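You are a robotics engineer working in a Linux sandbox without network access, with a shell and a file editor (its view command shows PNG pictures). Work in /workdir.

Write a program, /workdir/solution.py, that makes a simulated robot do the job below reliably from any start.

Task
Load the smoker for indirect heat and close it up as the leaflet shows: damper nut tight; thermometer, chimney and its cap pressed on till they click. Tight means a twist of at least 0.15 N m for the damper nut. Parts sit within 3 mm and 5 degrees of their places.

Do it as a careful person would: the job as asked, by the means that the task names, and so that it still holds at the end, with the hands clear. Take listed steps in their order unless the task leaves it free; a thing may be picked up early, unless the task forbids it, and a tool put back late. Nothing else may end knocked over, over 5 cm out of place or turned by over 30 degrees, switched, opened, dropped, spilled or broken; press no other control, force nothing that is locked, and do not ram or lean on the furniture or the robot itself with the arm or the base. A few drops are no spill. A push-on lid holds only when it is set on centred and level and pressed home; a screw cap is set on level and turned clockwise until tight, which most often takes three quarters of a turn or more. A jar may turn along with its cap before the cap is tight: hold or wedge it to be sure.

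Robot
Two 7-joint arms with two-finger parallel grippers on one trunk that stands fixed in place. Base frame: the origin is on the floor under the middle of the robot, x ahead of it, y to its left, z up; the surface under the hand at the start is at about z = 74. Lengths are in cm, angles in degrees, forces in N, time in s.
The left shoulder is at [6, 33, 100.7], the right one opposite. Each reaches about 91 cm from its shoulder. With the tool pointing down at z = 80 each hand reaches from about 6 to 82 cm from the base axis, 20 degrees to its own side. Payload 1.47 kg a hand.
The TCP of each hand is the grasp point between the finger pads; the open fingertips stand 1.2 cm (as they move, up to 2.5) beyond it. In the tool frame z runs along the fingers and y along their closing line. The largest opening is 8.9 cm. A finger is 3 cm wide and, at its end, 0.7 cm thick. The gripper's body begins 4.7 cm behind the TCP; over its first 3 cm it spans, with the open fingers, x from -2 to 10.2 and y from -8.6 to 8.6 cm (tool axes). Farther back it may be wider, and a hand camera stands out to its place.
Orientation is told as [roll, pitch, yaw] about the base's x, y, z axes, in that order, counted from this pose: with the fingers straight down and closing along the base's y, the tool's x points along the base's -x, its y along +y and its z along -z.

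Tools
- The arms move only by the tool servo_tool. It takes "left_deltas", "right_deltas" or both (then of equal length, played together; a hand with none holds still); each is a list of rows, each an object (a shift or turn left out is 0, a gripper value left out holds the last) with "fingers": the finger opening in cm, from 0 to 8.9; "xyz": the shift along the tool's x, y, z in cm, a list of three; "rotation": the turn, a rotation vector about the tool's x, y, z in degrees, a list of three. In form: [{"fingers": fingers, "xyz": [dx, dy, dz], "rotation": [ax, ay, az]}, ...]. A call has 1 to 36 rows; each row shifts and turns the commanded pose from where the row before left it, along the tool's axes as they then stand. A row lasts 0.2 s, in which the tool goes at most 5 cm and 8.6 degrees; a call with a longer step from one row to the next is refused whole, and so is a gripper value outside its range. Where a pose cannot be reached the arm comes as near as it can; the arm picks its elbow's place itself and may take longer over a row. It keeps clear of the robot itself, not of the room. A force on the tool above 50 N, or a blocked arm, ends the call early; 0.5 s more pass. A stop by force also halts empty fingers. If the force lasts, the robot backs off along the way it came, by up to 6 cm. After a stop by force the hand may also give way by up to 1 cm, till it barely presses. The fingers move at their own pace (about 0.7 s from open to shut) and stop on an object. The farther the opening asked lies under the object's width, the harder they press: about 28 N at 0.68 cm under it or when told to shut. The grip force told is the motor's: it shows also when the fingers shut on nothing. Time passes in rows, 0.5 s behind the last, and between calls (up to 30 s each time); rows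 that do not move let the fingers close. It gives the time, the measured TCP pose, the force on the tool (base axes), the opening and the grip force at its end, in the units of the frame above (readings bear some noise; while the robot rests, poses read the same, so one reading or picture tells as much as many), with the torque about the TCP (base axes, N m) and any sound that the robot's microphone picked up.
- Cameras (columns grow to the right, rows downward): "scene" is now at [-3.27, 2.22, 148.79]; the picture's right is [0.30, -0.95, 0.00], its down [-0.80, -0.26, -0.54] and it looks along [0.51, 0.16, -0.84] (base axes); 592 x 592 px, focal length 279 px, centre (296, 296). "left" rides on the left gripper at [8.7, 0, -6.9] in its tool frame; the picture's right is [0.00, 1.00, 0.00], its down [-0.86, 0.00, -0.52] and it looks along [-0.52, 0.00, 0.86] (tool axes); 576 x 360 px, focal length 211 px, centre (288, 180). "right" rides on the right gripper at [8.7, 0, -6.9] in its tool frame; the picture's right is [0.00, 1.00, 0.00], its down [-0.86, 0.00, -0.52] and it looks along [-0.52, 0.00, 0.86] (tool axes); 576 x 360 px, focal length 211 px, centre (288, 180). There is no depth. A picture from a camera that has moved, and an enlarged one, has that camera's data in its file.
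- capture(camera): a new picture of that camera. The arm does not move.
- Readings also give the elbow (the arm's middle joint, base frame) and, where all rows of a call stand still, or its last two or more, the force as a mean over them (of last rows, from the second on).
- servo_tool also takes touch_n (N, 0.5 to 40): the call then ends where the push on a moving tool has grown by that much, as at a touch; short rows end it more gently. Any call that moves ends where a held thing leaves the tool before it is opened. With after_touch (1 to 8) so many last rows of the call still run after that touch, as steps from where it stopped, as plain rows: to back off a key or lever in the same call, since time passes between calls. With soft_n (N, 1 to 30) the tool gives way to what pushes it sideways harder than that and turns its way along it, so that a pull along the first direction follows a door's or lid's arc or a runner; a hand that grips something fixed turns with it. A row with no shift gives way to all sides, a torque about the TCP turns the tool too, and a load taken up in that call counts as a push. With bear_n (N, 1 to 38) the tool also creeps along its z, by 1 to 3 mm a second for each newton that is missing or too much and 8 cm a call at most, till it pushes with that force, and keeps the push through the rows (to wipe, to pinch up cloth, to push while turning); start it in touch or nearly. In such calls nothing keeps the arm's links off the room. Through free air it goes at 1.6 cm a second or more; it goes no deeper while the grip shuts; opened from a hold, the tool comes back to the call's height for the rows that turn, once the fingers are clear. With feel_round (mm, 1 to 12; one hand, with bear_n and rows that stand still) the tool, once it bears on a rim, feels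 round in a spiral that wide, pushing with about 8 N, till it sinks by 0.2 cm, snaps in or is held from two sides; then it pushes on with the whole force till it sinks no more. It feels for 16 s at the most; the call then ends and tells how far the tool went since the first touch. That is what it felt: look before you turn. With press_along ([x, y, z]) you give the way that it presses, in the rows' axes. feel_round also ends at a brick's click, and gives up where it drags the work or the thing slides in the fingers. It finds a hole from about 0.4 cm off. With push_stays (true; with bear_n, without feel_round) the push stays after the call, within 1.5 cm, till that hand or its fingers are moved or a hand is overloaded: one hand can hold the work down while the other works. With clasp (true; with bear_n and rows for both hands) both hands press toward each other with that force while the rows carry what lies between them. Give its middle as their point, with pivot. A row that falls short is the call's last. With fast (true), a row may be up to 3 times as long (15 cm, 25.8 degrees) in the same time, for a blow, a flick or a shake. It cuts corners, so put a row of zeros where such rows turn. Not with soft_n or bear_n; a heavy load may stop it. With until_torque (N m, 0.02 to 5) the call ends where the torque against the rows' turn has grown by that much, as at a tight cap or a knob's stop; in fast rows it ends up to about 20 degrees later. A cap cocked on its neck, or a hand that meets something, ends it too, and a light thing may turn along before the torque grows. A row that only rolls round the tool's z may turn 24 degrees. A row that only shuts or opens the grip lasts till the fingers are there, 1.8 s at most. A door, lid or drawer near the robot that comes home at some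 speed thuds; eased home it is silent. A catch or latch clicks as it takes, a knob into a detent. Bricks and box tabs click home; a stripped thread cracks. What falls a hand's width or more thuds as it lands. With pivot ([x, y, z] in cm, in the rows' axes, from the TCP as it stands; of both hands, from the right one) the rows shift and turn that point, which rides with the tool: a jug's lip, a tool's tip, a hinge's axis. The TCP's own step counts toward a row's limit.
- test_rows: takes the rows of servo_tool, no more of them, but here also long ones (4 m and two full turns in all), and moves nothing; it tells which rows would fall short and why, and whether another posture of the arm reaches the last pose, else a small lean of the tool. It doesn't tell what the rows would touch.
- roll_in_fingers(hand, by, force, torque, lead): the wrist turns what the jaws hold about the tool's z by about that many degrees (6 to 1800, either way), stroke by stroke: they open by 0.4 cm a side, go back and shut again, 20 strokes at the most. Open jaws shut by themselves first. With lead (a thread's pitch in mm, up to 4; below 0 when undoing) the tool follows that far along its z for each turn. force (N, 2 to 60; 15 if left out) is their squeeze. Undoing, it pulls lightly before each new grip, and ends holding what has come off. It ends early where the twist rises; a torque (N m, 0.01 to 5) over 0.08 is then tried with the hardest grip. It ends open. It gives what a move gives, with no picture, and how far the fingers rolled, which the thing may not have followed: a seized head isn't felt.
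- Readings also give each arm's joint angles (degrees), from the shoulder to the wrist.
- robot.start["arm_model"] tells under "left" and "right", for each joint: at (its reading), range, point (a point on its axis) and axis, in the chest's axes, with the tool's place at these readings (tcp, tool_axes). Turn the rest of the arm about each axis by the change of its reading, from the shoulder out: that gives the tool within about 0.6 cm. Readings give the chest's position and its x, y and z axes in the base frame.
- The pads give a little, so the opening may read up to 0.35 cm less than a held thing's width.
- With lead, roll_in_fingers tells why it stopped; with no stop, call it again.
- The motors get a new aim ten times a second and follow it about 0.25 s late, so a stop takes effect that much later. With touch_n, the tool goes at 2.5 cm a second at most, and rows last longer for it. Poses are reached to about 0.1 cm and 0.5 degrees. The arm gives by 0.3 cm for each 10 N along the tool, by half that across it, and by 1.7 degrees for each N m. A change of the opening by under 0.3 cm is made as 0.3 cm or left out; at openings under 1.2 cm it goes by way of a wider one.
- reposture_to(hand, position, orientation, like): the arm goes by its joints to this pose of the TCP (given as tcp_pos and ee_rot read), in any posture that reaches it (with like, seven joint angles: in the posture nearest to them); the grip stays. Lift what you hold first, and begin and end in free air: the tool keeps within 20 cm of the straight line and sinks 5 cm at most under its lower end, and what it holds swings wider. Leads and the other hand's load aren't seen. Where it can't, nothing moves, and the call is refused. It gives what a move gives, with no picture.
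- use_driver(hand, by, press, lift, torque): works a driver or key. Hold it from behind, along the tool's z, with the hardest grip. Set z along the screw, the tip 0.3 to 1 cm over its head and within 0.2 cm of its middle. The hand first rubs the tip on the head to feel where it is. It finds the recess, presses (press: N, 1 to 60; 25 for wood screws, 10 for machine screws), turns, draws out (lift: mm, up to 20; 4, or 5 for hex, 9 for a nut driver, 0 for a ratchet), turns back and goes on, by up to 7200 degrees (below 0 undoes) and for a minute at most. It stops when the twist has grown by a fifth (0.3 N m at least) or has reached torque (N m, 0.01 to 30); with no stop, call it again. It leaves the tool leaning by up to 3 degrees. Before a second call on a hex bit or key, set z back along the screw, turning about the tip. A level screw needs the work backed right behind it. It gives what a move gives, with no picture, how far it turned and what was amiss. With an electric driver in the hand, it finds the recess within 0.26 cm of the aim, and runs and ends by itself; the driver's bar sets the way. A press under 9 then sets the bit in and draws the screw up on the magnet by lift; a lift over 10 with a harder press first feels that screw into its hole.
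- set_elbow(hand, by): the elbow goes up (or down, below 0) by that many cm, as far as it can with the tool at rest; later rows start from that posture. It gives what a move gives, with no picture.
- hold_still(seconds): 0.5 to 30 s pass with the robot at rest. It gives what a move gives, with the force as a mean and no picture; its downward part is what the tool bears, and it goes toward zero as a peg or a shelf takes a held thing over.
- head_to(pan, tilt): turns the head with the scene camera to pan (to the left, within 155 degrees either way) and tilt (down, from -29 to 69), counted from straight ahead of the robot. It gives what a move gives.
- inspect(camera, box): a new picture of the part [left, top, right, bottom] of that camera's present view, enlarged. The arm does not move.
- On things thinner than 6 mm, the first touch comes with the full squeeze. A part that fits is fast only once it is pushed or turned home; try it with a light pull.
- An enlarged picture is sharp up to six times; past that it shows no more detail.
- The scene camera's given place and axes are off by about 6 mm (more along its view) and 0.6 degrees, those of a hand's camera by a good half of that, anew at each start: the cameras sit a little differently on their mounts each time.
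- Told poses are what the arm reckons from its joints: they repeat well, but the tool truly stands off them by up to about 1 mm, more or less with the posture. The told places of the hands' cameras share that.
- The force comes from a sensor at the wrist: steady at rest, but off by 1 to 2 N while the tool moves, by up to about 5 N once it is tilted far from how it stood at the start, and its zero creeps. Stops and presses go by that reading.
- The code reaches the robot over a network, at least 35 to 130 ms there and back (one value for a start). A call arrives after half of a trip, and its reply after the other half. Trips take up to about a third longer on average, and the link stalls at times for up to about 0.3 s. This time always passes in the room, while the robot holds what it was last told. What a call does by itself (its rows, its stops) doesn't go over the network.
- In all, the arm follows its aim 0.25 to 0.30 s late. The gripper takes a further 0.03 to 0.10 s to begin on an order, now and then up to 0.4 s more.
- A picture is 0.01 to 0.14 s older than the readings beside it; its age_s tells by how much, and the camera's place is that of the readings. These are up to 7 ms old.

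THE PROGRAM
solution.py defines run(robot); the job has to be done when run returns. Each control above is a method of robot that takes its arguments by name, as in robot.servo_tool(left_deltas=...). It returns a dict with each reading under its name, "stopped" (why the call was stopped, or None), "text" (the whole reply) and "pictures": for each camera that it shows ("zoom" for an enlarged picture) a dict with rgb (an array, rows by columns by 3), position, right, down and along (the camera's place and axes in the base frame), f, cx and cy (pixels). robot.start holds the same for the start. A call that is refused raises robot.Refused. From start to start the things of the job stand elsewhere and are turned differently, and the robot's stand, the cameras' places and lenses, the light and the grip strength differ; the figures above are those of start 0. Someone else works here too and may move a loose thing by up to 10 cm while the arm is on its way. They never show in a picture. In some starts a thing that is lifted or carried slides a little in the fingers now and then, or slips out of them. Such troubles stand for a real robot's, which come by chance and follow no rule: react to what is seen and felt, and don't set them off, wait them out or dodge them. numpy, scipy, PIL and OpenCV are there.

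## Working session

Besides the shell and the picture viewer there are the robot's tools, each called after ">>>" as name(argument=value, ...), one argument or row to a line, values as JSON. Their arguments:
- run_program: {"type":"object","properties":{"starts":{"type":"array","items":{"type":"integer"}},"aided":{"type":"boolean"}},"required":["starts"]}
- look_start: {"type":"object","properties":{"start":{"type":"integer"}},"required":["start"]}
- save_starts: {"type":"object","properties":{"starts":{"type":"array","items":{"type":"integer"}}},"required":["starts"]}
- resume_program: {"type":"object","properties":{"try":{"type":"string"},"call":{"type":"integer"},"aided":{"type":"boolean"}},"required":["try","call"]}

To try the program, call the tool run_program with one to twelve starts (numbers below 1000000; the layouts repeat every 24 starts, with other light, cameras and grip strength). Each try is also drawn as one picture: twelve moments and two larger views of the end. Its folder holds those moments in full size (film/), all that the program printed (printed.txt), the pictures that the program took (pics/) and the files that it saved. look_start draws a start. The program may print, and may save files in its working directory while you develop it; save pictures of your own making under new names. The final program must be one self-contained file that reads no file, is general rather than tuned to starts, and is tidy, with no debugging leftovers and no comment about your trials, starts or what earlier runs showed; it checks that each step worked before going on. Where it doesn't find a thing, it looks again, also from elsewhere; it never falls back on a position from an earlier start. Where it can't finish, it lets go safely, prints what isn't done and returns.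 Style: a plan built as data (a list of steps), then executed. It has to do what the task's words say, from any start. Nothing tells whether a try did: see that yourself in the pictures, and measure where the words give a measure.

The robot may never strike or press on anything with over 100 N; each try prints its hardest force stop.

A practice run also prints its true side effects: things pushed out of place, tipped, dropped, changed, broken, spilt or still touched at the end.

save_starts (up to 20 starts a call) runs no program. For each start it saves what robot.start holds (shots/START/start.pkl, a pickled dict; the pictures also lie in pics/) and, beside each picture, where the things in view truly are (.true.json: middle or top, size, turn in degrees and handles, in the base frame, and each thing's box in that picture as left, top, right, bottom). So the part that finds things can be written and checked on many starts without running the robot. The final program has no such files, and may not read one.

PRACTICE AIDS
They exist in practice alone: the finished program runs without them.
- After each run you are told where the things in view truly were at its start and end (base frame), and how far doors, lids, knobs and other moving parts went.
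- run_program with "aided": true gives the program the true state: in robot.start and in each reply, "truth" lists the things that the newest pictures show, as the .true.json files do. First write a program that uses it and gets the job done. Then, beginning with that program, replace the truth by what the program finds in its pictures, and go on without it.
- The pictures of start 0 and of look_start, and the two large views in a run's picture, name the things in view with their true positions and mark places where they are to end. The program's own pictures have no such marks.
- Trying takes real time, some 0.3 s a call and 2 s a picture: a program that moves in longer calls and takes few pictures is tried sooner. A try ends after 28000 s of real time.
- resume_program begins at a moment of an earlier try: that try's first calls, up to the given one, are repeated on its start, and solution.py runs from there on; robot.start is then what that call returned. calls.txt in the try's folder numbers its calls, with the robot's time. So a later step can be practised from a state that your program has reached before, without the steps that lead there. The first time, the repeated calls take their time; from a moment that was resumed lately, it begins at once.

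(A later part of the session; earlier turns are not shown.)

```bash
cd /workdir; cat src/00_head* src/20_models* src/40_arm*
```

```text
"""Load the smoker for indirect heat and close it up as its leaflet shows.

The hand cameras survey the bench, and models of the parts are fitted to the edges in their
pictures. PLAN, at the end of this file, lists the steps. Each step looks at its part again, picks
a grip that suits both ends of the way, sets the part in under force control and checks the result.
Lengths are in cm, angles in degrees and forces in N; a pose is a 4 x 4 matrix.
"""
from contextlib import contextmanager, suppress
from dataclasses import dataclass
from functools import cached_property, lru_cache
from itertools import product
from typing import Callable, NamedTuple

import cv2
import numpy as np
from scipy.linalg import block_diag
from scipy.ndimage import gaussian_filter1d, maximum_filter1d
from scipy.spatial import ConvexHull
from scipy.spatial.transform import Rotation

TABLE = 74.0
HANDS = {"left": 1, "right": -1}
BOTH = (1, -1)


class Setback(Exception):
    """An attempt went wrong in a way that a fresh look and another attempt may mend."""
# ------------------------------------------------------------------------------------------ models

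DOWN = np.diag([-1.0, 1, -1, 1])     # the tool with its fingers down, closing along y


class Hold(NamedTuple):
    """A family of grips on a part: the pads close on one of the points, along its y unless spun."""
    points: tuple                 # best first
    width: float
    squeeze: float                # the opening asked lies this far under the width
    depths: tuple                 # how far the fingertips pass the point, best first
    pitches: tuple = (0,)         # turns of the tool about the closing line
    rolls: tuple = (0,)           # turns of the tool about its x
    spins: tuple = (0,)           # turns of the grip about the part's z
    slant: float = 0.0            # how the faces that are gripped lean about the tool's x
    sides: tuple = (0,)           # how far beside the middle of the pads the point lies
    squares: bool = True          # whether the pads undo a roll by turning the part to face them


@dataclass(eq=False)
class Kind:
    name: str
    shape: Shape
    tone: tuple = (0, 0, 0)       # log brightness, log red/green and log blue/green against the bench
    fold: int = 1                 # how often it looks the same in one turn about z; 0 if it is round
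    flips: tuple = (np.eye(4),)   # other turns that leave it the same
    rests: tuple = (np.eye(4),)   # how it may lie on a level surface, upright first
    mistakes: tuple = (np.eye(4),)    # poses that a first search may take for its own
    details: Shape = None         # the features that tell those apart
    hollow: Shape = None          # what stands in the gripper's way, where that is less than the shape
    holds: tuple = ()
    may_drop: float = 0.0         # how far over its place it may be let go if the fingers find no room

    @cached_property
    def symmetries(self):
        turns = self.fold or 24
        return np.array([flip @ frame(yaw=360 * k / turns) for flip in self.flips for k in range(turns)])

    @property
    def small(self):
        return self.shape.radius < 4


def lying(shape, tilt):
    """The pose of a shape that is tilted and rests on z = 0, with its middle over the origin."""
    pose = turn(y=tilt) @ frame(*-shape.middle)
    return raised(pose, -apply(pose, shape.corners)[:, 2].min())


def upside_down(height, about="y"):
    return frame(z=height) @ turn(**{about: 180})


def vent_holes(x, z):
    return [circle(0.52, z, x + dx, dy, 16) for dx, dy in ((1.6, 0), (-1.6, 0), (0, 1.6), (0, -1.6))]


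def firebox_shape():
    lip = walls([(13.5 + out, 9 + out, z)
                 for out, z in ((0.55, 11.3), (0.55, 12.28), (0.35, 12.28), (0.13, 11.75), (0.13, 11.3))])
    body = walls([(13.5 - t, 9 - t, z) for t in (0, 0.3) for z in (2.6, 11.47)])
    rails = [block(-11, 11, 8.1 * s, 8.7 * s, 9.4, 9.77) for s in BOTH]
    guide = (0.2, 2.9), (0.62, 2.9), (0.62, 9.3), (0.42, 9.3), (0.2, 8.6)
    guides = [np.array([[x * t, y * s, z] for y in (7.4, 8.7) for x, z in guide]) for s in BOTH for t in BOTH]
    floor, ring = block(-13.2, 13.2, -8.7, 8.7, 2.6, 2.9), cylinder(2.4, 6, 6.6, 16.33)
    return Shape(lip + body + rails + guides + [floor, ring], [circle(2.1, 6.6, 16.33)], spacing=0.4)


def lid_shape():
    body = np.vstack([oblong(13.5, 9, 0), oblong(13.5, 9, 1.2), oblong(12.37, 7.85, 6.17)])
    stud, socket = cylinder(0.25, 6.17, 8.3, -7.5, 0, 16), cylinder(0.86, 6.17, 8.17, 6.6, -4.2)
    collar, handle = cylinder(1.55, 6.17, 7.55, 8.8, 4), block(-0.87, 0.87, -4.92, 4.92, 8.8, 10.3)
    marks = vent_holes(-7.5, 6.17) + [circle(0.25, 8.17, 6.6, -4.2, 12), circle(1.3, 7.55, 8.8, 4)]
    return Shape([body, stud, socket, collar, handle], marks)


def basket_shape():
    rim = walls([(5.4 - t, 7.75 - t, z) for t in (0, 0.3) for z in (0, 2.12)])
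    dividers = [block(-5.1, 5.1, y - 0.12, y + 0.12, 0, 1.5) for y in (2.48, -2.48)]
    floor, tab = block(-5.3, 5.3, -7.6, 7.6, 0, 0.4), block(-0.12, 0.12, -1.6, 1.6, 1, 5.92)
    return Shape(rim + dividers + [block(-0.12, 0.12, -7.45, 7.45, 0, 1.5), floor, tab])


def grate_shape():
    bars = [rod((1.42 * k, -8.3, 0.29), (1.42 * k, 8.3, 0.29), 0.12) for k in range(-9, 10)]
    sides = [rod((-13, 8.36 * s, 0.28), (13, 8.36 * s, 0.28), 0.16) for s in BOTH]
    posts = [rod((0, 3.03 * s, 0.3), (0, 3.03 * s, 3), 0.2) for s in BOTH]
    return Shape(bars + sides + posts + [rod((0, -2.4, 3.52), (0, 2.4, 3.52), 0.2)], spacing=0.8)


def cap_shape():
    hat = np.vstack([cylinder(2.4, 1.95, 2.76), circle(0.48, 3.6)])
    return Shape([cylinder(1.55, 0, 0.96), cylinder(1.96, 0.96, 1.17), cylinder(1.24, 1.17, 1.95), hat])


def steps(first, last, step):
    return tuple(sorted(np.arange(first, last + step / 2, step), key=abs))


PIPE_LENGTH = 5.3
SHAPES = {
    "board": Shape([block(-12.2, 12.2, -2.75, 2.75, 0, 0.8), cylinder(0.9, 0.8, 3, 3),
                    *(cylinder(0.24, 0.8, 1.8, x, sides=12) for x in (-2.9, -9.25))]),
    "briquette": Shape([lump(2.12, 2.12, 1.4, 0.69, 0.47)]),
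    "meat": Shape([lump(2.85, 6, 2, 0.58, 0.63)]),
    "baffle": Shape([block(-0.14, 0.14, -8, 8, 0, 6.34), block(-1.3, 1.3, -5, 5, 0, 0.3)]),
    "pan": Shape([np.vstack([oblong(5.36, 7.68, 4.17, 1.25), oblong(4.87, 7.25, 0, 1)])]),
    "grate": grate_shape(),
    "cup": Shape([cylinder(1.96, 0, 4.5), cylinder(2.35, 2.24, 2.66)], [circle(1.8, 4.5)]),
    "damper": Shape([cylinder(2.64, 0, 0.8, sides=12)], vent_holes(0, 0.8) + [circle(0.37, 0.8, sides=12)]),
    "nut": Shape([cylinder(0.75, 0, 0.55), cylinder(1.3, 0.55, 1.6)], [circle(0.3, 1.6, sides=12)]),
    "thermometer": Shape([cylinder(0.22, 0, 2.05, sides=12), cylinder(1.95, 2.05, 2.9), cylinder(2.15, 2.9, 3.1)],
                         [circle(1.89, 3.1)]),
    "pipe": Shape([cylinder(1.95, 0, PIPE_LENGTH)], [circle(1.65, 0), circle(1.65, PIPE_LENGTH)]),
    "cap": cap_shape(),
}
HALF_TURN = (frame(), frame(yaw=180))
LEANS, ANY_PITCH, ANY_SIDE = steps(-30, 30, 10), steps(-165, 180, 15), (0, 0.9, -0.9)

# The bench, with its origin in the middle of its top: the shelf and leaflet over it, and what stands round it.
OVERHANG = [block(21.9, 32.8, -22.4, 22.4, 15.5, 16.9),
            np.vstack([block(22.7, 32.8, -21, 21, 17, 17), block(32, 32.8, -21, 21, 47, 47)])]
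BENCH_EDGES = walls([(32.8 + t, 49 + t, 0) for t in (-0.3, 0.6)])
SURROUNDINGS = Kind("surroundings", Shape([
    block(32.8, 60, -120, 120, 0, 90), block(-18, 12, 55.5, 80, 0, 6.5), block(13, 33, 66, 120, 0, 32),
    block(-33, 13, 77, 120, 0, 16), block(10, 24, -120, -55, 0, 20)], spacing=50))
PILLARS = Kind("pillars of the arms", Shape([cylinder(8, 0, 110, 6, 33 * s, 12) for s in BOTH], spacing=50))

BENCH = Kind("bench", Shape([block(-32.8, 32.8, -49, 49, -3, 0), *OVERHANG], spacing=1.0))
BOARD = Kind("fittings board", SHAPES["board"], (0, 0.25, -0.3), mistakes=HALF_TURN,
             details=Shape([cylinder(0.9, 0.8, 3, 3)]))
FIREBOX = Kind("firebox", firebox_shape(), (-1.2, 0, 0.05), mistakes=HALF_TURN,
               details=Shape([cylinder(2.4, 6, 6.6, 16.33)], [circle(2.1, 6.6, 16.33)]))
BASKET = Kind("charcoal basket", basket_shape(), (0.2, 0, 0.06), fold=2,
              holds=[Hold([(0, 0, 5)], 0.27, 1, (1.5, 1, 0.6), LEANS, spins=(90,))])
BRIQUETTE = Kind("briquette", SHAPES["briquette"], (-1.0, 0, 0.06), fold=4, flips=(frame(), upside_down(2.8)), may_drop=3.2,
                 holds=[Hold([(0, 0, 1.4)], 4.28, 0.55, (0.7, 0.4, 0.12), LEANS, steps(-24, 24, 6), squares=False)])
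STICK = Kind("hickory stick", Shape([block(-1.18, 1.18, -4.48, 4.48, 0, 2.36)]), (-0.05, 0.21, -0.29), fold=2, may_drop=1.6,
             flips=[frame(z=1.18) @ turn(y=90 * k) @ frame(z=-1.18) for k in range(4)],
             holds=[Hold([(0, y, 1.2) for y in (0, 1.8, -1.8, 3.6, -3.6)], 2.4, 1, (0.7, 0.1, -0.5), LEANS,
                         steps(-40, 40, 10), (90,))])
PAN = Kind("drip pan", SHAPES["pan"], (0.4, 0, 0.08), fold=2,
           hollow=Shape(walls([(5.3 - t, 7.65 - t, z) for t in (0, 0.2) for z in (0, 4.2)])),
           holds=[Hold([(5.22 * s, 0, 3.2)], 0.27, 1, (1.3, 0.8, 0.4), LEANS, spins=(90,), slant=-5 * s) for s in BOTH])
BAFFLE = Kind("heat baffle", SHAPES["baffle"], (-0.1, 0, 0.04), fold=2,
              holds=[Hold([(0, y, 5.4) for y in steps(-4, 4, 2)], 0.27, 1, (1.5, 1, 0.5), LEANS, steps(-12, 12, 6), (90,))])
GRATE = Kind("cooking grate", SHAPES["grate"], (-0.1, 0, 0.02), fold=2,
             mistakes=[frame(1.42 * k) for k in range(-2, 3)], details=Shape(SHAPES["grate"].solids[-3:]),
             holds=[Hold([(0, 0, 3.57)], 0.5, 1, (1.4, 1), LEANS, spins=(90,))])
MEAT = Kind("brisket", SHAPES["meat"], (-0.63, 0.55, -0.03), fold=2, may_drop=0.3,
            holds=[Hold([(0, y, 2) for y in steps(-1, 1, 1)], 5.72, 0.3, (1.4, 1, 0.6), LEANS, steps(-18, 18, 6), (90,),
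                        squares=False)])
LID = Kind("lid", lid_shape(), (-0.75, 0.62, 0.03), mistakes=HALF_TURN,
           holds=[Hold([(0, 0, 9.6)], 1.8, 2, (1.5, 1), LEANS, spins=(90, 270))])
CUP = Kind("grease cup", SHAPES["cup"], (-0.6, 0, 0.03), fold=0, may_drop=1.7,
           holds=[Hold([(0, 0, 3.9)], 3.92, 0.45, (1, 0.7, 0.4, 0), ANY_PITCH)])
DAMPER = Kind("vent damper", SHAPES["damper"], (-0.2, 0, 0.04), fold=4,
              holds=[Hold([(0, 0, 0.4)], 5.1, 0.6, (0.25, 0.05, -0.15), steps(-40, 40, 10), spins=(15, 45, 75), sides=ANY_SIDE)])
NUT = Kind("damper nut", SHAPES["nut"], (-0.45, 0.2, -0.75), fold=0, rests=(frame(), lying(SHAPES["nut"], 50)),
           holds=[Hold([(0, 0, 1.1)], 2.58, 0.6, (0.65, 0.3, 0), ANY_PITCH, sides=ANY_SIDE)])
THERMOMETER = Kind("thermometer", SHAPES["thermometer"], (0.15, 0, 0.03), fold=0,
                   rests=(frame(), lying(SHAPES["thermometer"], 49)),
                   holds=[Hold([(0, 0, 2.7)], 4.3, 1, (0.9, 0.6, 0.3), ANY_PITCH)])
PIPE = Kind("chimney pipe", SHAPES["pipe"], (-0.25, 0, 0.05), fold=0, flips=(frame(), upside_down(PIPE_LENGTH)),
            rests=(frame(), lying(SHAPES["pipe"], 90)),
            holds=[Hold([(0, 0, 3.6), (0, 0, 2.7)], 3.9, 1, (1.2, 0.7, 0.35), steps(-172.5, 180, 7.5)),
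                   Hold([(0, 0, PIPE_LENGTH / 2)], PIPE_LENGTH, 1, (0.8, 0.2, -0.6), slant=90)])
CAP = Kind("chimney cap", SHAPES["cap"], (-0.86, 0, 0.03), fold=0, rests=(frame(), lying(SHAPES["cap"], 66)),
           holds=[Hold([(0, 0, 2.35)], 4.75, 1, (1, 0.7, 0.4), ANY_PITCH)])


@dataclass(eq=False)
class Thing:
    kind: Kind
    pose: np.ndarray
    support: float = 0.0          # how well its edges showed when it was last fitted
    base: "Thing" = None          # what it has been put in or on
    found: bool = True
    views: tuple = ()             # the best views of it since it last moved
    trace: tuple = None           # its edges as the camera of the hand that holds it has seen them

    @property
    def middle(self):
        return apply(self.pose, self.kind.shape.middle)

    @property
    def stack(self):
        """What it rests on, from the bottom up, and itself."""
        return [*(self.base.stack if self.base else []), self]


def nearest_turn(kind, pose, like):
    """Of the poses in which a part looks the same as in the given one, the nearest to another."""
    if kind.fold:
        turns = pose @ kind.symmetries
    else:
        turns = np.array([pose @ flip @ frame(yaw=yaw_of(inverse(pose @ flip) @ like)) for flip in kind.flips])
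    return turns[np.argmax(np.einsum("nij,ij->n", turns[:, :3, :3], like[:3, :3]))]


# The gripper, in the tool frame.

def fingertip(opening):
    """How far the fingertips stand beyond the TCP."""
    return np.sqrt(5.5 ** 2 - (opening / 2 - 0.86) ** 2) - 2.96


def finger_solids(opening):
    tip, half = fingertip(opening), opening / 2
    swing = np.arcsin((half - 0.9) / 5.5) + np.radians(23)
    knuckle = np.array([3.5 + 5.1 * np.sin(swing), -9.1 + 5.1 * np.cos(swing)])
    disc = circle(0.62, 0, sides=8)[:, :2]
    pad = [(half + y, tip - z) for y, z in ((0, 0), (0.7, 0), (1.4, 1.2), (1.4, 3.9), (0, 4.3))]
    links = [*pad[3:], (half + 2.5, tip - 5), *(disc + (half + 2.6, tip - 6.1)), *(disc + knuckle), (3.5, -9.1)]
    return [np.array([[x * width, y * side, z] for y, z in section for x in BOTH])
            for section, width in ((pad, 1.5), (links, 1.3)) for side in BOTH]


def finger_edges(opening):
    """Points on the outline of the fingers as the hand camera sees it, and the directions there."""
    tip, half = fingertip(opening), opening / 2
    lines = np.array([((-1, half, tip - 0.2), (1, half, tip - 0.2)), ((-1.37, half, tip - 0.4), (-1.37, half, tip - 3.6)),
                      ((1.36, half + 0.25, tip), (1.36, half + 0.5, tip)),
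                      ((1.5, half + 0.78, tip - 0.3), (1.5, half + 0.78, tip - 1.1))])
    start, end = np.concatenate([lines, lines * (1, -1, 1)]).transpose(1, 0, 2)
    return np.linspace(start, end, 8).reshape(-1, 3), np.tile(unit(end - start), (8, 1))


@lru_cache
def finger_points(opening):
    """Points on the fingers, and coarser ones on the rest of the hand."""
    solids = finger_solids(opening)
    return (np.vstack([skin(solid, 0.3) for solid in solids[:2]]),
            np.vstack([skin(solid, 1.0) for solid in solids[2:]] + [HAND_POINTS]))


PALM = np.vstack([block(-2.4, 2.4, -4.2, 4.2, -4.4, -4.4), block(-3.7, 3.7, -5.2, 5.2, -7, -7)])
HAND_SOLIDS = [PALM, block(-3.7, 3.7, -5.2, 5.2, -15.4, -7), block(-5.7, -3.3, -1.8, 1.8, -11.7, -8),
               np.vstack([block(7.4, 10.9, -1.5, 1.5, -9.8, -7.4), block(8.8, 9.9, -1.5, 1.5, -6.4, -6.4),
                          block(3, 3, -1.5, 1.5, -14, -9)]),
               cylinder(4.7, -30, -15.4, sides=16)]
HAND_POINTS = np.vstack([skin(solid, spacing) for solid, spacing in zip(HAND_SOLIDS, (1, 2, 1.2, 1, 3.5))])
CAMERA_MOUNT = np.array([[0, -0.8557, -0.5174, 8.67], [1, 0, 0, 0], [0, -0.5174, 0.8557, -6.9], [0, 0, 0, 1]])
# --------------------------------------------------------------------------------------------- arm

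class Lost(Setback):
    """The part has left the fingers."""


def pace(start, poses, step, angle):
    """Poses along straight lines through the given ones, at most a step and an angle apart."""
    paced = []
    for a, b in zip([start, *poses], poses):
        distance, turned = gap(a, b)
        count = max(int(np.ceil(max(distance / step, turned / angle) - 1e-6)), 1)
        paced += [between(a, b, (k + 1) / count) for k in range(count)]
    return paced


def rows_through(start, poses):
    motions = [motion_of(inverse(a) @ b) for a, b in zip([start, *poses], poses)]
    return [{"xyz": motion[:3].tolist(), "rotation": motion[3:].tolist()} for motion in motions]


AT_EASE = [10, -50, -30, 127, -23, 97, -95]


class Arm:
    """One arm with its gripper and camera. Both arms share the latest readings."""

    def __init__(self, robot, name, readings):
        self.robot, self.name, self.side, self.readings = robot, name, HANDS[name], readings
        self.shoulder = np.add(readings["chest position"], (6, 33 * self.side, 0))
        self.camera = Camera(readings["pictures"][name]["position"] - (self.pose @ CAMERA_MOUNT)[:3, 3])
        self.load = None              # the thing in the fingers
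        self.load_pose = None         # its pose in the tool frame
        self.clicked = False          # whether a click has been heard since it took its last load

    def read(self, what):
        return self.readings[f"{self.name}_{what}"]

    @property
    def pose(self):
        pose = frame(*self.read("tcp_pos"))
        pose[:3, :3] = Rotation.from_euler("xyz", self.read("ee_rot"), degrees=True).as_matrix()
        return pose @ DOWN

    @property
    def opening(self):
        return max(self.read("grip_width"), 0.0)

    @property
    def load_points(self):
        return apply(self.load_pose, self.load.kind.shape.surface) if self.load else None

    def take(self, part, pose):
        """Notes that the fingers hold a part at a pose in the tool frame."""
        self.load, self.load_pose = part, pose
        part.pose, part.base, part.views = self.pose @ pose, None, ()

    def release(self):
        self.load.trace, self.load = None, None

    def call(self, control, **arguments):
        reply = getattr(self.robot, control)(**arguments)
        self.readings.update(reply)
        self.clicked |= any(sound in str(reply.get("heard")) for sound in ("snap", "click"))
        if self.load:
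            self.load.pose = self.pose @ self.load_pose
        return reply

    def servo(self, rows, **options):
        """Plays the rows. Returns the reply of the call that was stopped, or else of the last."""
        for first in range(0, len(rows), 36):
            reply = self.call("servo_tool", **{f"{self.name}_deltas": rows[first:first + 36]}, **options)
            if reply["stopped"]:
                break
        if self.load and not self.grips():
            raise Lost(f"the {self.load.kind.name} left the fingers")
        return reply

    def grips(self):
        return self.opening > 0.12 and self.read("gripper_force") > 1

    def move(self, *poses, step=3.5, opening=None):
        """Moves through free air."""
        rows = rows_through(self.pose, pace(self.pose, poses, step, 8)) + [{}]
        if opening is not None:
            rows[0]["fingers"] = float(opening)
        reply = self.servo(rows)
        distance, angle = gap(self.pose, poses[-1])
        if reply["stopped"] or distance > 1 or angle > 4:
            raise Setback(f"the {self.name} arm did not get there: {reply['stopped'] or 'it fell short'}")

    def align(self, pose, within=0.07):
        """Moves a short way, as exactly as the arm can."""
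        for _ in range(3):
            distance, angle = gap(self.pose, pose)
            if angle > 0.6:
                self.move(pose, step=1.5)
            elif distance > within:
                self.move(frame(*(pose - self.pose)[:3, 3]) @ self.pose, step=1.5)

    def feel_to(self, pose, force, step=0.4):
        """Moves toward a pose till something resists. Returns how far it then still is from it."""
        self.servo(rows_through(self.pose, pace(self.pose, [pose], step, 2)), touch_n=force)
        return length(pose[:3, 3] - self.pose[:3, 3])

    def bear_down(self, force, feel=None, seconds=1.0):
        """Presses straight down, feeling round for the way in if feel (mm) is given."""
        options = {"feel_round": feel} if feel else {}
        return self.servo([{}] * round(seconds / 0.2), bear_n=force, press_along=(-self.pose[2, :3]).tolist(), **options)

    def set_fingers(self, opening):
        self.servo([{"fingers": float(np.clip(opening, 0, 8.9))}, {}])

    def unwind(self):
        """Brings the elbow back up where a long reach has left the arm in an awkward posture."""
        if self.read("elbow")[2] < 118 or np.abs(self.read("joint angles")[:3]).max() > 100:
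            self.call("reposture_to", hand=self.name, position=self.read("tcp_pos"), orientation=self.read("ee_rot"), like=AT_EASE)

    def can_follow(self, poses):
        kept = [poses[i] for i in np.unique(np.linspace(len(poses) - 1, 0, 34).round().astype(int))]
        reply = self.robot.test_rows(**{f"{self.name}_deltas": rows_through(self.pose, kept)})
        return f"{self.name} hand would fall short" not in reply

    def look(self, points=None):
        """A view from the hand, enlarged to the points if there are any."""
        box = np.array([0, 0, 576, 360])
        if points is not None:
            local = apply(inverse(self.pose @ CAMERA_MOUNT @ twist(self.camera.offset)), points)
            lens = self.robot.start["pictures"][self.name]
            pixels = np.clip(lens["f"] * local[:, :2] / np.maximum(local[:, 2:], 1) + box[2:] / 2, 0, box[2:])
            size = box[2:] * np.clip(((np.ptp(pixels, axis=0) + 16) / box[2:]).max(), 0.2, 1)
            corner = np.clip((pixels.min(0) + pixels.max(0) - size) / 2, 0, box[2:] - size)
            box = np.r_[corner, corner + size].round().astype(int)
        if box[2] - box[0] > 520:
            picture = self.robot.capture(camera=self.name)["pictures"][self.name]
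        else:
            picture = self.robot.inspect(camera=self.name, box=box.tolist())["pictures"]["zoom"]
        return View(picture, self.camera, self.opening)

    def look_at(self, thing):
        shape = thing.kind.shape
        return self.look(apply(thing.pose, shape.middle + 1.4 * (shape.hull - shape.middle)))

    def effort(self, poses):
        """What it takes the arm to go to each of the poses; infinity for those near its limits."""
        strain, turns = self.strain(poses), self.heading(poses)[0] - self.heading(self.pose)[0]
        ways = length(poses[:, :3, 3] - self.pose[:3, 3])
        return np.where(strain < 0.9, strain + ways / 60 + np.abs(turns) / 200, np.inf)

    def heading(self, poses):
        """The tool's yaw, counted within the range that the last joint can turn through."""
        out = poses[..., :3, 3] - 24.7 * poses[..., :3, 2] - self.shoulder
        azimuth = np.degrees(np.arctan2(out[..., 1], out[..., 0]))
        turned = self.side * (yaw_of(poses @ DOWN) - azimuth) % 360
        return azimuth + self.side * turned, turned

    def forearm(self, poses):
        """Where the wrist joint lies from the shoulder, and by what angle the forearm dips toward it."""
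        along = poses[..., :3, 2]
        back = self.shoulder - (poses[..., :3, 3] - 24.7 * along)
        out = 7.6 * unit(back - np.sum(back * along, axis=-1, keepdims=True) * along) - back
        reach = length(out)
        spread = np.arccos(np.clip((35.1 ** 2 + reach ** 2 - 29.8 ** 2) / (70.2 * reach), -1, 1))
        return out, np.degrees(spread - np.arcsin(out[..., 2] / reach)) + 12.7

    def links(self, poses):
        """Points in the middle of the wrist's motor and of the forearm, taken to hang low, as arrays of x, y and z."""
        out, dip = self.forearm(poses)
        back = unit(np.c_[-unit(out[:, :2]), np.tan(np.radians(np.clip(dip / 2, -80, 60)))])
        across = unit(np.cross(poses[:, :3, 2], back))
        return np.transpose(self.shoulder + out + [-5 * across, 5 * across, 0 * back, 7 * back, 14 * back, 21 * back])

    def strain(self, poses):
        """How hard the poses are for the arm: nothing when they are easy, 1 at the limit of what is safe."""
        along, (out, dip) = poses[..., :3, 2], self.forearm(poses)
        reach = length(out)
        bend = np.degrees(np.arctan2(-along[..., 2], np.sum(along[..., :2] * unit(out[..., :2]), axis=-1))) - dip
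        return np.max([np.zeros_like(reach), (reach - 56) / 7, (22 - reach) / 8, (15 - bend) / 40,
                       (np.abs(self.heading(poses)[1] - 180) - 115) / 33], axis=0)
```

```bash
cd /workdir; cat src/50_planning* src/60_scene*
```

```text
# ---------------------------------------------------------------------------------------- planning

MAX_TILT = 70                     # of the tool near the bench
HEAD_ROOM = 2.5                   # the hand comes straight down to a part, and leaves it, from at least this height


class Relief:
    """The height of the things that stand about (the bench is the first): coarsely, or finely close to a point."""

    def __init__(self, things, close_to=None):
        middle, half, self.cell = ((55, 10), 90, 0.5) if close_to is None else (close_to[:2], 32, 0.1)
        self.bench, self.low = things[0], np.array(middle) - half
        self.heights = np.full((int(2 * half / self.cell),) * 2, TABLE, np.float32)
        self.widened = {}
        for thing in [*things[1:], Thing(SURROUNDINGS, self.bench.pose), Thing(PILLARS, frame())]:
            shape = thing.kind.hollow or thing.kind.shape
            for solid, planes in zip(shape.solids, shape.planes):
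                self.add(apply(thing.pose, solid), planes @ inverse(thing.pose))

    def add(self, solid, planes):
        cells = (solid[:, :2] - self.low) / self.cell
        first = np.maximum(cells.min(0).round().astype(int), 0)
        last = np.minimum(cells.max(0).round().astype(int) + 1, len(self.heights))
        if np.all(last > first):
            inside = np.zeros(last - first, np.uint8)
            cv2.fillConvexPoly(inside, cv2.convexHull(((cells - first)[:, ::-1] * 16).round().astype(np.int32)), 1, shift=4)
            index = np.argwhere(inside) + first
            roof = planes[planes[:, 2] > 0.15]
            tops = (-((self.low + self.cell * index) @ roof[:, :2].T + roof[:, 3]) / roof[:, 2]).min(1)
            self.heights[tuple(index.T)] = np.maximum(self.heights[tuple(index.T)], np.minimum(tops, solid[:, 2].max()))

    def depth(self, x, y, z, margin):
        """For each row of points, how far the deepest lies under the top of what stands within the margin of it."""
        size = 2 * round(margin / self.cell) + 1
        if size not in self.widened:
            self.widened[size] = cv2.dilate(self.heights, cv2.getStructuringElement(cv2.MORPH_ELLIPSE, (size, size)))
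        i, j = (np.clip((c - np.float32(low)) / self.cell + 0.5, 0, len(self.heights) - 1).astype(np.int32)
                for c, low in zip((x, y), self.low))
        return (self.widened[size][i, j] - z).max(1)

    def lift(self, poses, points, margin):
        """How far each pose would have to rise for the points to clear everything, with a margin sideways."""
        return np.concatenate([[]] + [self.depth(*spread_out(poses[first:first + 200], points), margin)
                                      for first in range(0, len(poses), 200)])

    def arm_lift(self, arm, poses):
        return self.depth(*arm.links(poses), 6) + 5

    def hand_lift(self, poses, opening, margin):
        fingers, hand = finger_points(round(opening, 1))
        return np.maximum(self.lift(poses, fingers, margin) + 0.1, self.lift(poses, hand, margin + 0.4) + 0.5)


def cramped(bench, poses, points, margin):
    """Which poses bring the points within the margin of the shelf or the leaflet."""
    x, y, z = spread_out(inverse(bench.pose) @ poses, points)
    beyond_edge = x > 21.9 - margin + 0.31 * np.maximum(z - 19, 0)
    return np.any(beyond_edge & (np.abs(y) < 22.4 + margin) & (z > 15.5 - margin), axis=1)


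def sweep_poses(arm, start, end):
    """Poses from start to end; the tool turns the way that the last joint allows."""
    yaws = [arm.heading(pose)[0] for pose in (start, end)]
    leans = [motion_of(pose @ DOWN @ frame(yaw=-yaw)) for pose, yaw in zip((start, end), yaws)]
    change = leans[1] - leans[0]
    count = int(max(length(change[:3]) / 2.5, np.hypot(length(change[3:]), yaws[1] - yaws[0]) / 7.5)) + 1
    return [twist(leans[0] + share * change) @ frame(yaw=yaws[0] + share * (yaws[1] - yaws[0])) @ DOWN
            for share in np.linspace(0, 1, count + 1)]


def route(arm, relief, start, end, opening, load=None):
    """Poses that lead from start to end, no higher than it takes to clear everything; None if there are none.

    load holds the points of what the hand carries, in the tool frame.
    """
    points = np.vstack([*finger_points(round(opening, 1)), *([] if load is None else [load])])[::2]
    front = relief.bench.pose[0, 3]
    for limit, margin in ((999, 2), (front + 8, 2), (front, 2), (front - 12, 2), (999, 1), (front, 1), (front - 12, 1)):
        stops = [start, *(frame(min(limit - pose[0, 3], 0)) @ pose for pose in (start, end)), end]
        poses = np.array([pose for a, b in zip(stops, stops[1:]) if max(gap(a, b)) > 1e-3
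                          for pose in sweep_poses(arm, a, b)] or [end])
        needed = poses[:, 2, 3] + np.maximum(relief.lift(poses, points, margin) + 0.75 * margin, relief.arm_lift(arm, poses))
        needed[[0, -1]] = np.maximum(needed[[0, -1]], poses[[0, -1], 2, 3])
        needed = maximum_filter1d(needed, 3)
        poses[:, 2, 3] = np.maximum(poses[:, 2, 3], np.minimum(np.maximum.accumulate(needed),
                                                              np.maximum.accumulate(needed[::-1])[::-1]))
        allowed = max(1.15, *arm.strain(np.array([start, end])) + 0.05)
        if arm.strain(poses).max() < allowed and not cramped(relief.bench, poses, points, 0.75 * margin).any():
            return [*poses, end]
    return None


@lru_cache
def grips_of(kind, index):
    """The tool poses of one of a kind's holds, in the part's frame, as it closes and as it carries; and their costs."""
    hold, grips = kind.holds[index], []
    for (i, point), (j, depth), pitch, roll, spin, side in product(enumerate(hold.points), enumerate(hold.depths),
                                                                   hold.pitches, hold.rolls, hold.spins, hold.sides):
        if side * pitch >= 0 and (pitch or not side):
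            square = frame(*point, spin) @ DOWN @ turn(x=hold.slant) @ turn(y=pitch)
            inward = frame(side, 0, depth - fingertip(hold.width))
            closing = square @ turn(x=roll) @ inward
            cost = 0.2 * i + 0.4 * j ** 2 + min(abs(pitch), 60) / 40 + abs(roll) / (5 if hold.squares else 12) + abs(side)
            grips.append((closing, square @ inward if hold.squares else closing, cost))
    return [np.array(column) for column in zip(*grips)]


class Transfer(NamedTuple):
    cost: float
    arm: Arm
    part: Thing
    origin: np.ndarray            # where it lies
    hold: Hold
    grip: np.ndarray              # the tool in the part's frame as it closes
    carry: np.ndarray             # and as it carries the part
    opening: float                # of the fingers on their way down to the part
    goal: np.ndarray              # the part's pose at the end, as the grip suits it
    drop: float


def release_opening(width):
    return max(width + 0.55, 1.4)


def ease(arms, relief, poses):
    """For each arm, what the poses cost it; infinity where they are out of the question."""
    above = raised(poses, HEAD_ROOM)
    strain = np.array([np.where(relief.arm_lift(arm, poses) > 0, 9, np.maximum(arm.strain(poses), arm.strain(above) - 0.1))
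                       for arm in arms])
    cost, fine = np.full(len(poses), np.inf), np.flatnonzero(strain.min(0) < 1)
    for margin, price in ((0.6, 4), (1.2, 1.5), (2.5, 0)):
        for tried in (poses, above):
            fine = fine[~cramped(relief.bench, tried[fine], HAND_POINTS, margin)]
        cost[fine] = price
    return np.where(strain < 1, cost + (tilt_of(poses @ DOWN) / 40) ** 2 + 2 * strain ** 2, np.inf)


class Site:
    """A part among the other things, as the gripper has to fit round it at a spot."""

    def __init__(self, arms, things, part, spot):
        self.arms, self.things, self.part, self.spot = arms, things, part, spot
        others = [thing for thing in things if thing is not part]
        self.coarse, self.fine = Relief(others), Relief(others, spot)

    @cached_property
    def with_part(self):
        return Relief(self.things, self.spot)

    def pick_costs(self, poses, width):
        """What it costs each arm to grip at the poses, and how wide to open for it."""
        costs, opening = np.full((len(self.arms), len(poses)), np.inf), np.zeros(len(poses))
        left = np.flatnonzero(tilt_of(poses @ DOWN) <= MAX_TILT)
        eased = costs.copy()
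        eased[:, left] = ease(self.arms, self.coarse, poses[left])
        left = np.flatnonzero(np.isfinite(eased.min(0)))
        left = left[self.fine.hand_lift(poses[left], width, 0.1) <= 0]
        for room, margin, price in ((0.9, 0.5, 0), (0.6, 0.3, 0.5), (1.3, 0.3, 0.7), (0.35, 0.1, 1.5), (0.9, 0.1, 1.5)):
            wide = min(max(width + 2 * room, 1.3), 8.8)
            clear = self.with_part.hand_lift(poses[left], wide, margin) <= 0
            costs[:, left[clear]], opening[left[clear]] = eased[:, left[clear]] + price, wide
            left = left[~clear]
        return costs, opening

    def place_costs(self, poses, width, max_tilt):
        """What it costs each arm to let go at the poses, and from how much higher it has to do that."""
        price, drop = np.full(len(poses), np.inf), np.zeros(len(poses))
        left = np.flatnonzero(tilt_of(poses @ DOWN) <= max_tilt)
        left = left[np.min([arm.strain(poses[left]) for arm in self.arms], axis=0) < 1.1]
        for margin, extra in ((0.1, 2), (0.3, 0.5), (0.5, 0)):
            lift = np.maximum(*(self.fine.hand_lift(poses[left], wide, margin) for wide in (width, release_opening(width))))
            left, lift = left[lift <= self.part.kind.may_drop], np.maximum(lift[lift <= self.part.kind.may_drop], 0)
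            better = extra + 2.5 * lift < price[left]
            price[left[better]], drop[left[better]] = (extra + 2.5 * lift)[better], lift[better]
        costs, left = np.tile(price, (len(self.arms), 1)), np.flatnonzero(np.isfinite(price))
        lifted = poses[left]
        lifted[:, 2, 3] += drop[left]
        costs[:, left] += ease(self.arms, self.coarse, lifted)
        return costs, drop


def transfers(arms, part, goals, things, max_tilt):
    """The ways to take a part from where it lies to one of the goal poses, which lie at one spot."""
    here, there = Site(arms, things, part, part.middle), Site(arms, things, part, goals[0][:3, 3])
    found = []
    for index, hold in enumerate(part.kind.holds):
        closing, carrying, costs = grips_of(part.kind, index)
        closing, carrying = (part.kind.symmetries[None] @ poses[:, None] for poses in (closing, carrying))
        pick, opening = here.pick_costs(part.pose @ closing.reshape(-1, 4, 4), hold.width)
        pick, opening = pick.reshape(len(arms), len(costs), -1), opening.reshape(len(costs), -1)
        useful = np.flatnonzero(np.isfinite(pick).any(axis=(0, 2)))
        for goal in goals if len(useful) else ():
            place, drop = there.place_costs(goal @ carrying[useful].reshape(-1, 4, 4), hold.width, max_tilt)
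            place, drop = place.reshape(len(arms), len(useful), -1), drop.reshape(len(useful), -1)
            for (a, arm), (u, g) in product(enumerate(arms), enumerate(useful)):
                if np.isfinite(pick[a, g].min() + place[a, u].min()):
                    turns = arm.heading(part.pose @ closing[g])[0][:, None] - arm.heading(goal @ carrying[g])[0]
                    pairs = pick[a, g, :, None] + place[a, u] + np.abs(turns) / 300
                    i, j = np.unravel_index(pairs.argmin(), pairs.shape)
                    found.append(Transfer(costs[g] + pairs[i, j], arm, part, part.pose, hold, closing[g, i], carrying[g, i],
                                          opening[g, i], goal @ carrying[g, j] @ inverse(carrying[g, i]), drop[u, j]))
    return found


def looking_at(point, distance, heading, elevation):
    """The tool pose whose camera looks at a point, from a heading and down by an elevation."""
    tool = frame(yaw=heading) @ turn(y=elevation - 58.8) @ DOWN
    camera = tool @ CAMERA_MOUNT
    return frame(*(point - distance * camera[:3, 2] - camera[:3, 3])) @ tool
# ------------------------------------------------------------------------------------------- scene

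SEEN = 0.3                        # the least support of a thing that is where it is taken to be
CLEARLY = 0.2                     # the gain in support from which a thing counts as having moved
SEARCH_ORDER = [[FIREBOX, LID], [BASKET, PAN, GRATE, BOARD, MEAT, STICK], [BAFFLE],
                [BRIQUETTE, CUP, DAMPER, NUT, THERMOMETER, PIPE, CAP]]
FLOORS = {BOARD: 0.8, FIREBOX: 2.9, PAN: 0.15, GRATE: 0.47, LID: 6.2}
PARKED = {name: frame(26, 52 * side, 110, 100 * side) @ DOWN for name, side in HANDS.items()}


class Scene:
    """What stands on the bench, and the arms that move about over it and look at it."""

    def __init__(self, robot, kinds):
        readings = dict(robot.start)
        self.arms = [Arm(robot, name, readings) for name in HANDS]
        self.bench = Thing(BENCH, frame(), found=False)
        self.inventory = [self.bench] + [Thing(kind, frame(), found=False) for kind in kinds]

    @property
    def things(self):
        return [thing for thing in self.inventory if all(link.found for link in thing.stack)]

    @property
    def standing(self):
        return [thing for thing in self.things if all(thing is not arm.load for arm in self.arms)]

    def besides(self, thing):
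        return [other for other in self.things if other is not thing]

    def relief(self, without=None):
        return Relief([thing for thing in self.standing if thing is not without])

    def relocate(self, thing, pose):
        """Moves a thing in the model, and with it all that rests on it."""
        for other in self.inventory:
            if other.base is thing:
                self.relocate(other, pose @ inverse(thing.pose) @ other.pose)
        thing.pose = pose

    # Getting about.

    def go(self, arm, pose, opening=None):
        """Takes an arm to a pose, round and over everything known, once the other arm is out of the way."""
        if pose is not PARKED[arm.name]:
            self.make_way(arm)
        poses = route(arm, self.relief(), arm.pose, pose, max(arm.opening, opening or 0), arm.load_points)
        if poses is None or not arm.can_follow(poses):
            raise Setback(f"there is no way for the {arm.name} arm")
        arm.move(*poses, opening=opening)

    def make_way(self, arm):
        for other in self.arms:
            if other is not arm:
                self.park(other)

    def parked(self, arm):
        return gap(arm.pose, PARKED[arm.name])[0] < 3

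    def park(self, arm):
        if not self.parked(arm):
            self.go(arm, PARKED[arm.name])
            arm.unwind()

    def hover_over(self, arm, pose, height):
        """The highest pose, up to a height over the given one, that suits the arm and is clear of the shelf."""
        poses = np.array([raised(pose, h) for h in [*np.arange(height, HEAD_ROOM, -0.5), HEAD_ROOM]])
        fine = (arm.strain(poses) < 1.05) & ~cramped(self.bench, poses, HAND_POINTS, 1.6)
        return poses[np.argmax(fine) if fine.any() else -1]

    # Looking.

    def survey(self, aside=0.0):
        """Looks down on the whole bench and finds whatever is not known yet."""
        views = []
        for arm, spots in zip(self.arms, ((22, 50), (-28, -2))):
            views += self.overhead(arm, [(41 + aside, y + aside, 95 * arm.side) for y in spots])
        if not self.bench.found:
            for arm in self.arms:
                arm.camera.learn_from_fingers([view for view in views if view.camera is arm.camera])
            self.bench.pose, self.bench.found = find_bench(views), True
        x, y = self.bench.pose[:2, 3]
        for arm, spots in zip(self.arms[::-1], ((-14, -38), (36, 10))):
            views += self.overhead(arm, [(x + 13 - aside, y + spot + aside, 180) for spot in spots])
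        fit([self.bench], views)
        self.take_stock(views, (x - 36, y - 60), (x + 34, y + 60))
        fit([thing for thing in self.standing if thing.kind in (FIREBOX, LID, BASKET, PAN, STICK) and not thing.base],
            views, self.things, calibrate=True)
        for thing in self.standing[1:]:
            if not thing.base and thing.views:
                fit([thing], thing.views, self.things, reach=0.3)

    def overhead(self, arm, spots):
        views = []
        for x, y, heading in spots:
            pose = looking_at(np.array([x, y, TABLE]), 39, heading, 90)
            if self.bench.found:
                self.go(arm, pose, 8.9)
            else:
                arm.move(*sweep_poses(arm, arm.pose, pose), opening=8.9)
            views += [arm.look(), arm.look(block(-18, 18, -18, 18, 0, 0) + (x, y, TABLE))]
        return views

    def look_round(self, point, radius, count):
        """Views of what lies within a radius of a point, from as many different sides as asked."""
        relief, views = self.relief(), []
        poses = np.array([looking_at(point, max(22, 1.8 * radius) + farther, heading, elevation)
                          for farther, heading, elevation in product((0, 8), range(0, 360, 20), (90, 75, 60, 48))])
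        eyes, targets = (poses @ CAMERA_MOUNT)[:, :3, 3], point + block(-1.5, 1.5, -1.5, 1.5, 0.5, 0.5)
        screens = [thing for thing in self.standing if length(thing.middle - point) > 2]
        costs = np.array([4 * hidden_by(screens, targets, eye).mean() for eye in eyes])
        costs[(relief.hand_lift(poses, 8.9, 2) > -2) | cramped(self.bench, poses, HAND_POINTS, 3)] = np.inf
        costs += length(eyes - point) / 20 + (tilt_of(poses @ DOWN) / 60) ** 2
        for _ in range(count + 3):
            totals = np.array([np.where(relief.arm_lift(arm, poses) > 0, np.inf, costs + arm.effort(poses)) for arm in self.arms])
            which, index = np.unravel_index(totals.argmin(), totals.shape)
            if len(views) == count or not np.isfinite(totals.min()):
                break
            costs += 3 * np.clip(1 - angle_between(eyes - point, eyes[index] - point) / 40, 0, 1)
            with suppress(Setback):
                self.go(self.arms[which], poses[index], 8.9)
                views.append(self.arms[which].look(point + radius * np.vstack([np.eye(3), -np.eye(3)])))
        if not views:
            raise Setback("there is nowhere to look from")
        return views

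    def shows(self, views, thing):
        """Whether the views take in enough of a thing's place to tell if it is there."""
        spans = [span.sum() for _, _, span in visible_edges(thing, views, self.things).values()]
        return max(spans, default=0) > 2.5 * thing.kind.shape.radius

    def refit(self, thing, views, spread=ON_TABLE, reach=0.7, keep=True):
        """Improves a thing's pose by new views. Tells whether they show it within about reach of where it was.

        Its earlier views go on counting unless the new ones clearly show it elsewhere.
        """
        others, trial = self.besides(thing), Thing(thing.kind, thing.pose)
        before = support_of(trial, visible_edges(trial, views, others))
        fit([trial], views, others, spread, reach)
        thing.support = trial.support
        if trial.support < SEEN:
            return False
        if thing.views and (trial.support < before + CLEARLY or length(trial.middle - thing.middle) < 0.3):
            views, trial.pose = best_views([*thing.views, *views], thing.middle, 6), thing.pose
            fit([trial], views, others, spread, 0.3)
        else:
            thing.views = ()
        if keep:
            thing.views = views
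        self.relocate(thing, trial.pose)
        return True

    def take_stock(self, views, low, high, floors=()):
        """Forgets loose things that the views no longer show, and searches them for the missing ones."""
        for thing in self.standing[1:]:
            near = best_views(views, thing.middle, 4)
            if not thing.base and sum(self.shows([view], thing) for view in near) >= 2:
                thing.found = self.refit(thing, near)
        for kinds, least in product(SEARCH_ORDER, (0.55, 0.43, 0.33)):
            missing = [thing for thing in self.inventory if not thing.found and thing.kind in kinds]
            if missing:
                boards = [(t, TABLE + FLOORS[BOARD]) for t in self.things if t.kind is BOARD and BRIQUETTE in kinds]
                for find in search([thing.kind for thing in missing], views, self.things, low, high,
                                   [(self.bench, TABLE), *boards, *floors], least):
                    thing = next(thing for thing in missing if thing.kind is find.kind and not thing.found)
                    self.relocate(thing, find.pose)
                    thing.found, thing.support, thing.views = True, find.support, best_views(views, find.middle, 5)

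    def floors_near(self, point, within):
        """The level surfaces near a point, as (the thing each belongs to, height)."""
        return [(thing, thing.pose[2, 3] + FLOORS[thing.kind]) for thing in self.standing
                if thing.kind in FLOORS and length((thing.middle - point)[:2]) < thing.kind.shape.radius + within]

    def examine(self, thing):
        """Finds out from close by, and from several sides, just how a thing lies."""
        small = thing.kind.small
        views = self.look_round(thing.middle, thing.kind.shape.radius + 3 * small, 2 + small)
        if small:
            heights = [TABLE] + [height for _, height in self.floors_near(thing.middle, 2)]
            pose_freely(thing, views, self.besides(thing), heights)
            thing.views = views
        if thing.support < SEEN if small else not self.refit(thing, views):
            self.look_for(thing)
            raise Setback(f"the {thing.kind.name} is not where it was")

    def look_for(self, thing):
        """Searches round the place of a thing that is no longer there. Returns the views."""
        near, radius = thing.middle, 13 + thing.kind.shape.radius
        thing.found, thing.base = False, None
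        floors = [floor for floor in self.floors_near(near, 12) if floor[0].kind is not BOARD]
        views = self.look_round(np.array([*near[:2], TABLE + 3]), radius, 3)
        self.take_stock(views, near[:2] - radius - 8, near[:2] + radius + 8, floors)
        return views

    def find(self, candidates):
        """Those of the things whose place is known, surveying the bench afresh while there are none."""
        for aside in (None, 4, -4):
            if aside:
                self.survey(aside)
            found = [thing for thing in candidates if thing in self.things]
            if found:
                return found
        raise Setback(f"the {candidates[0].kind.name} is nowhere to be seen")
```

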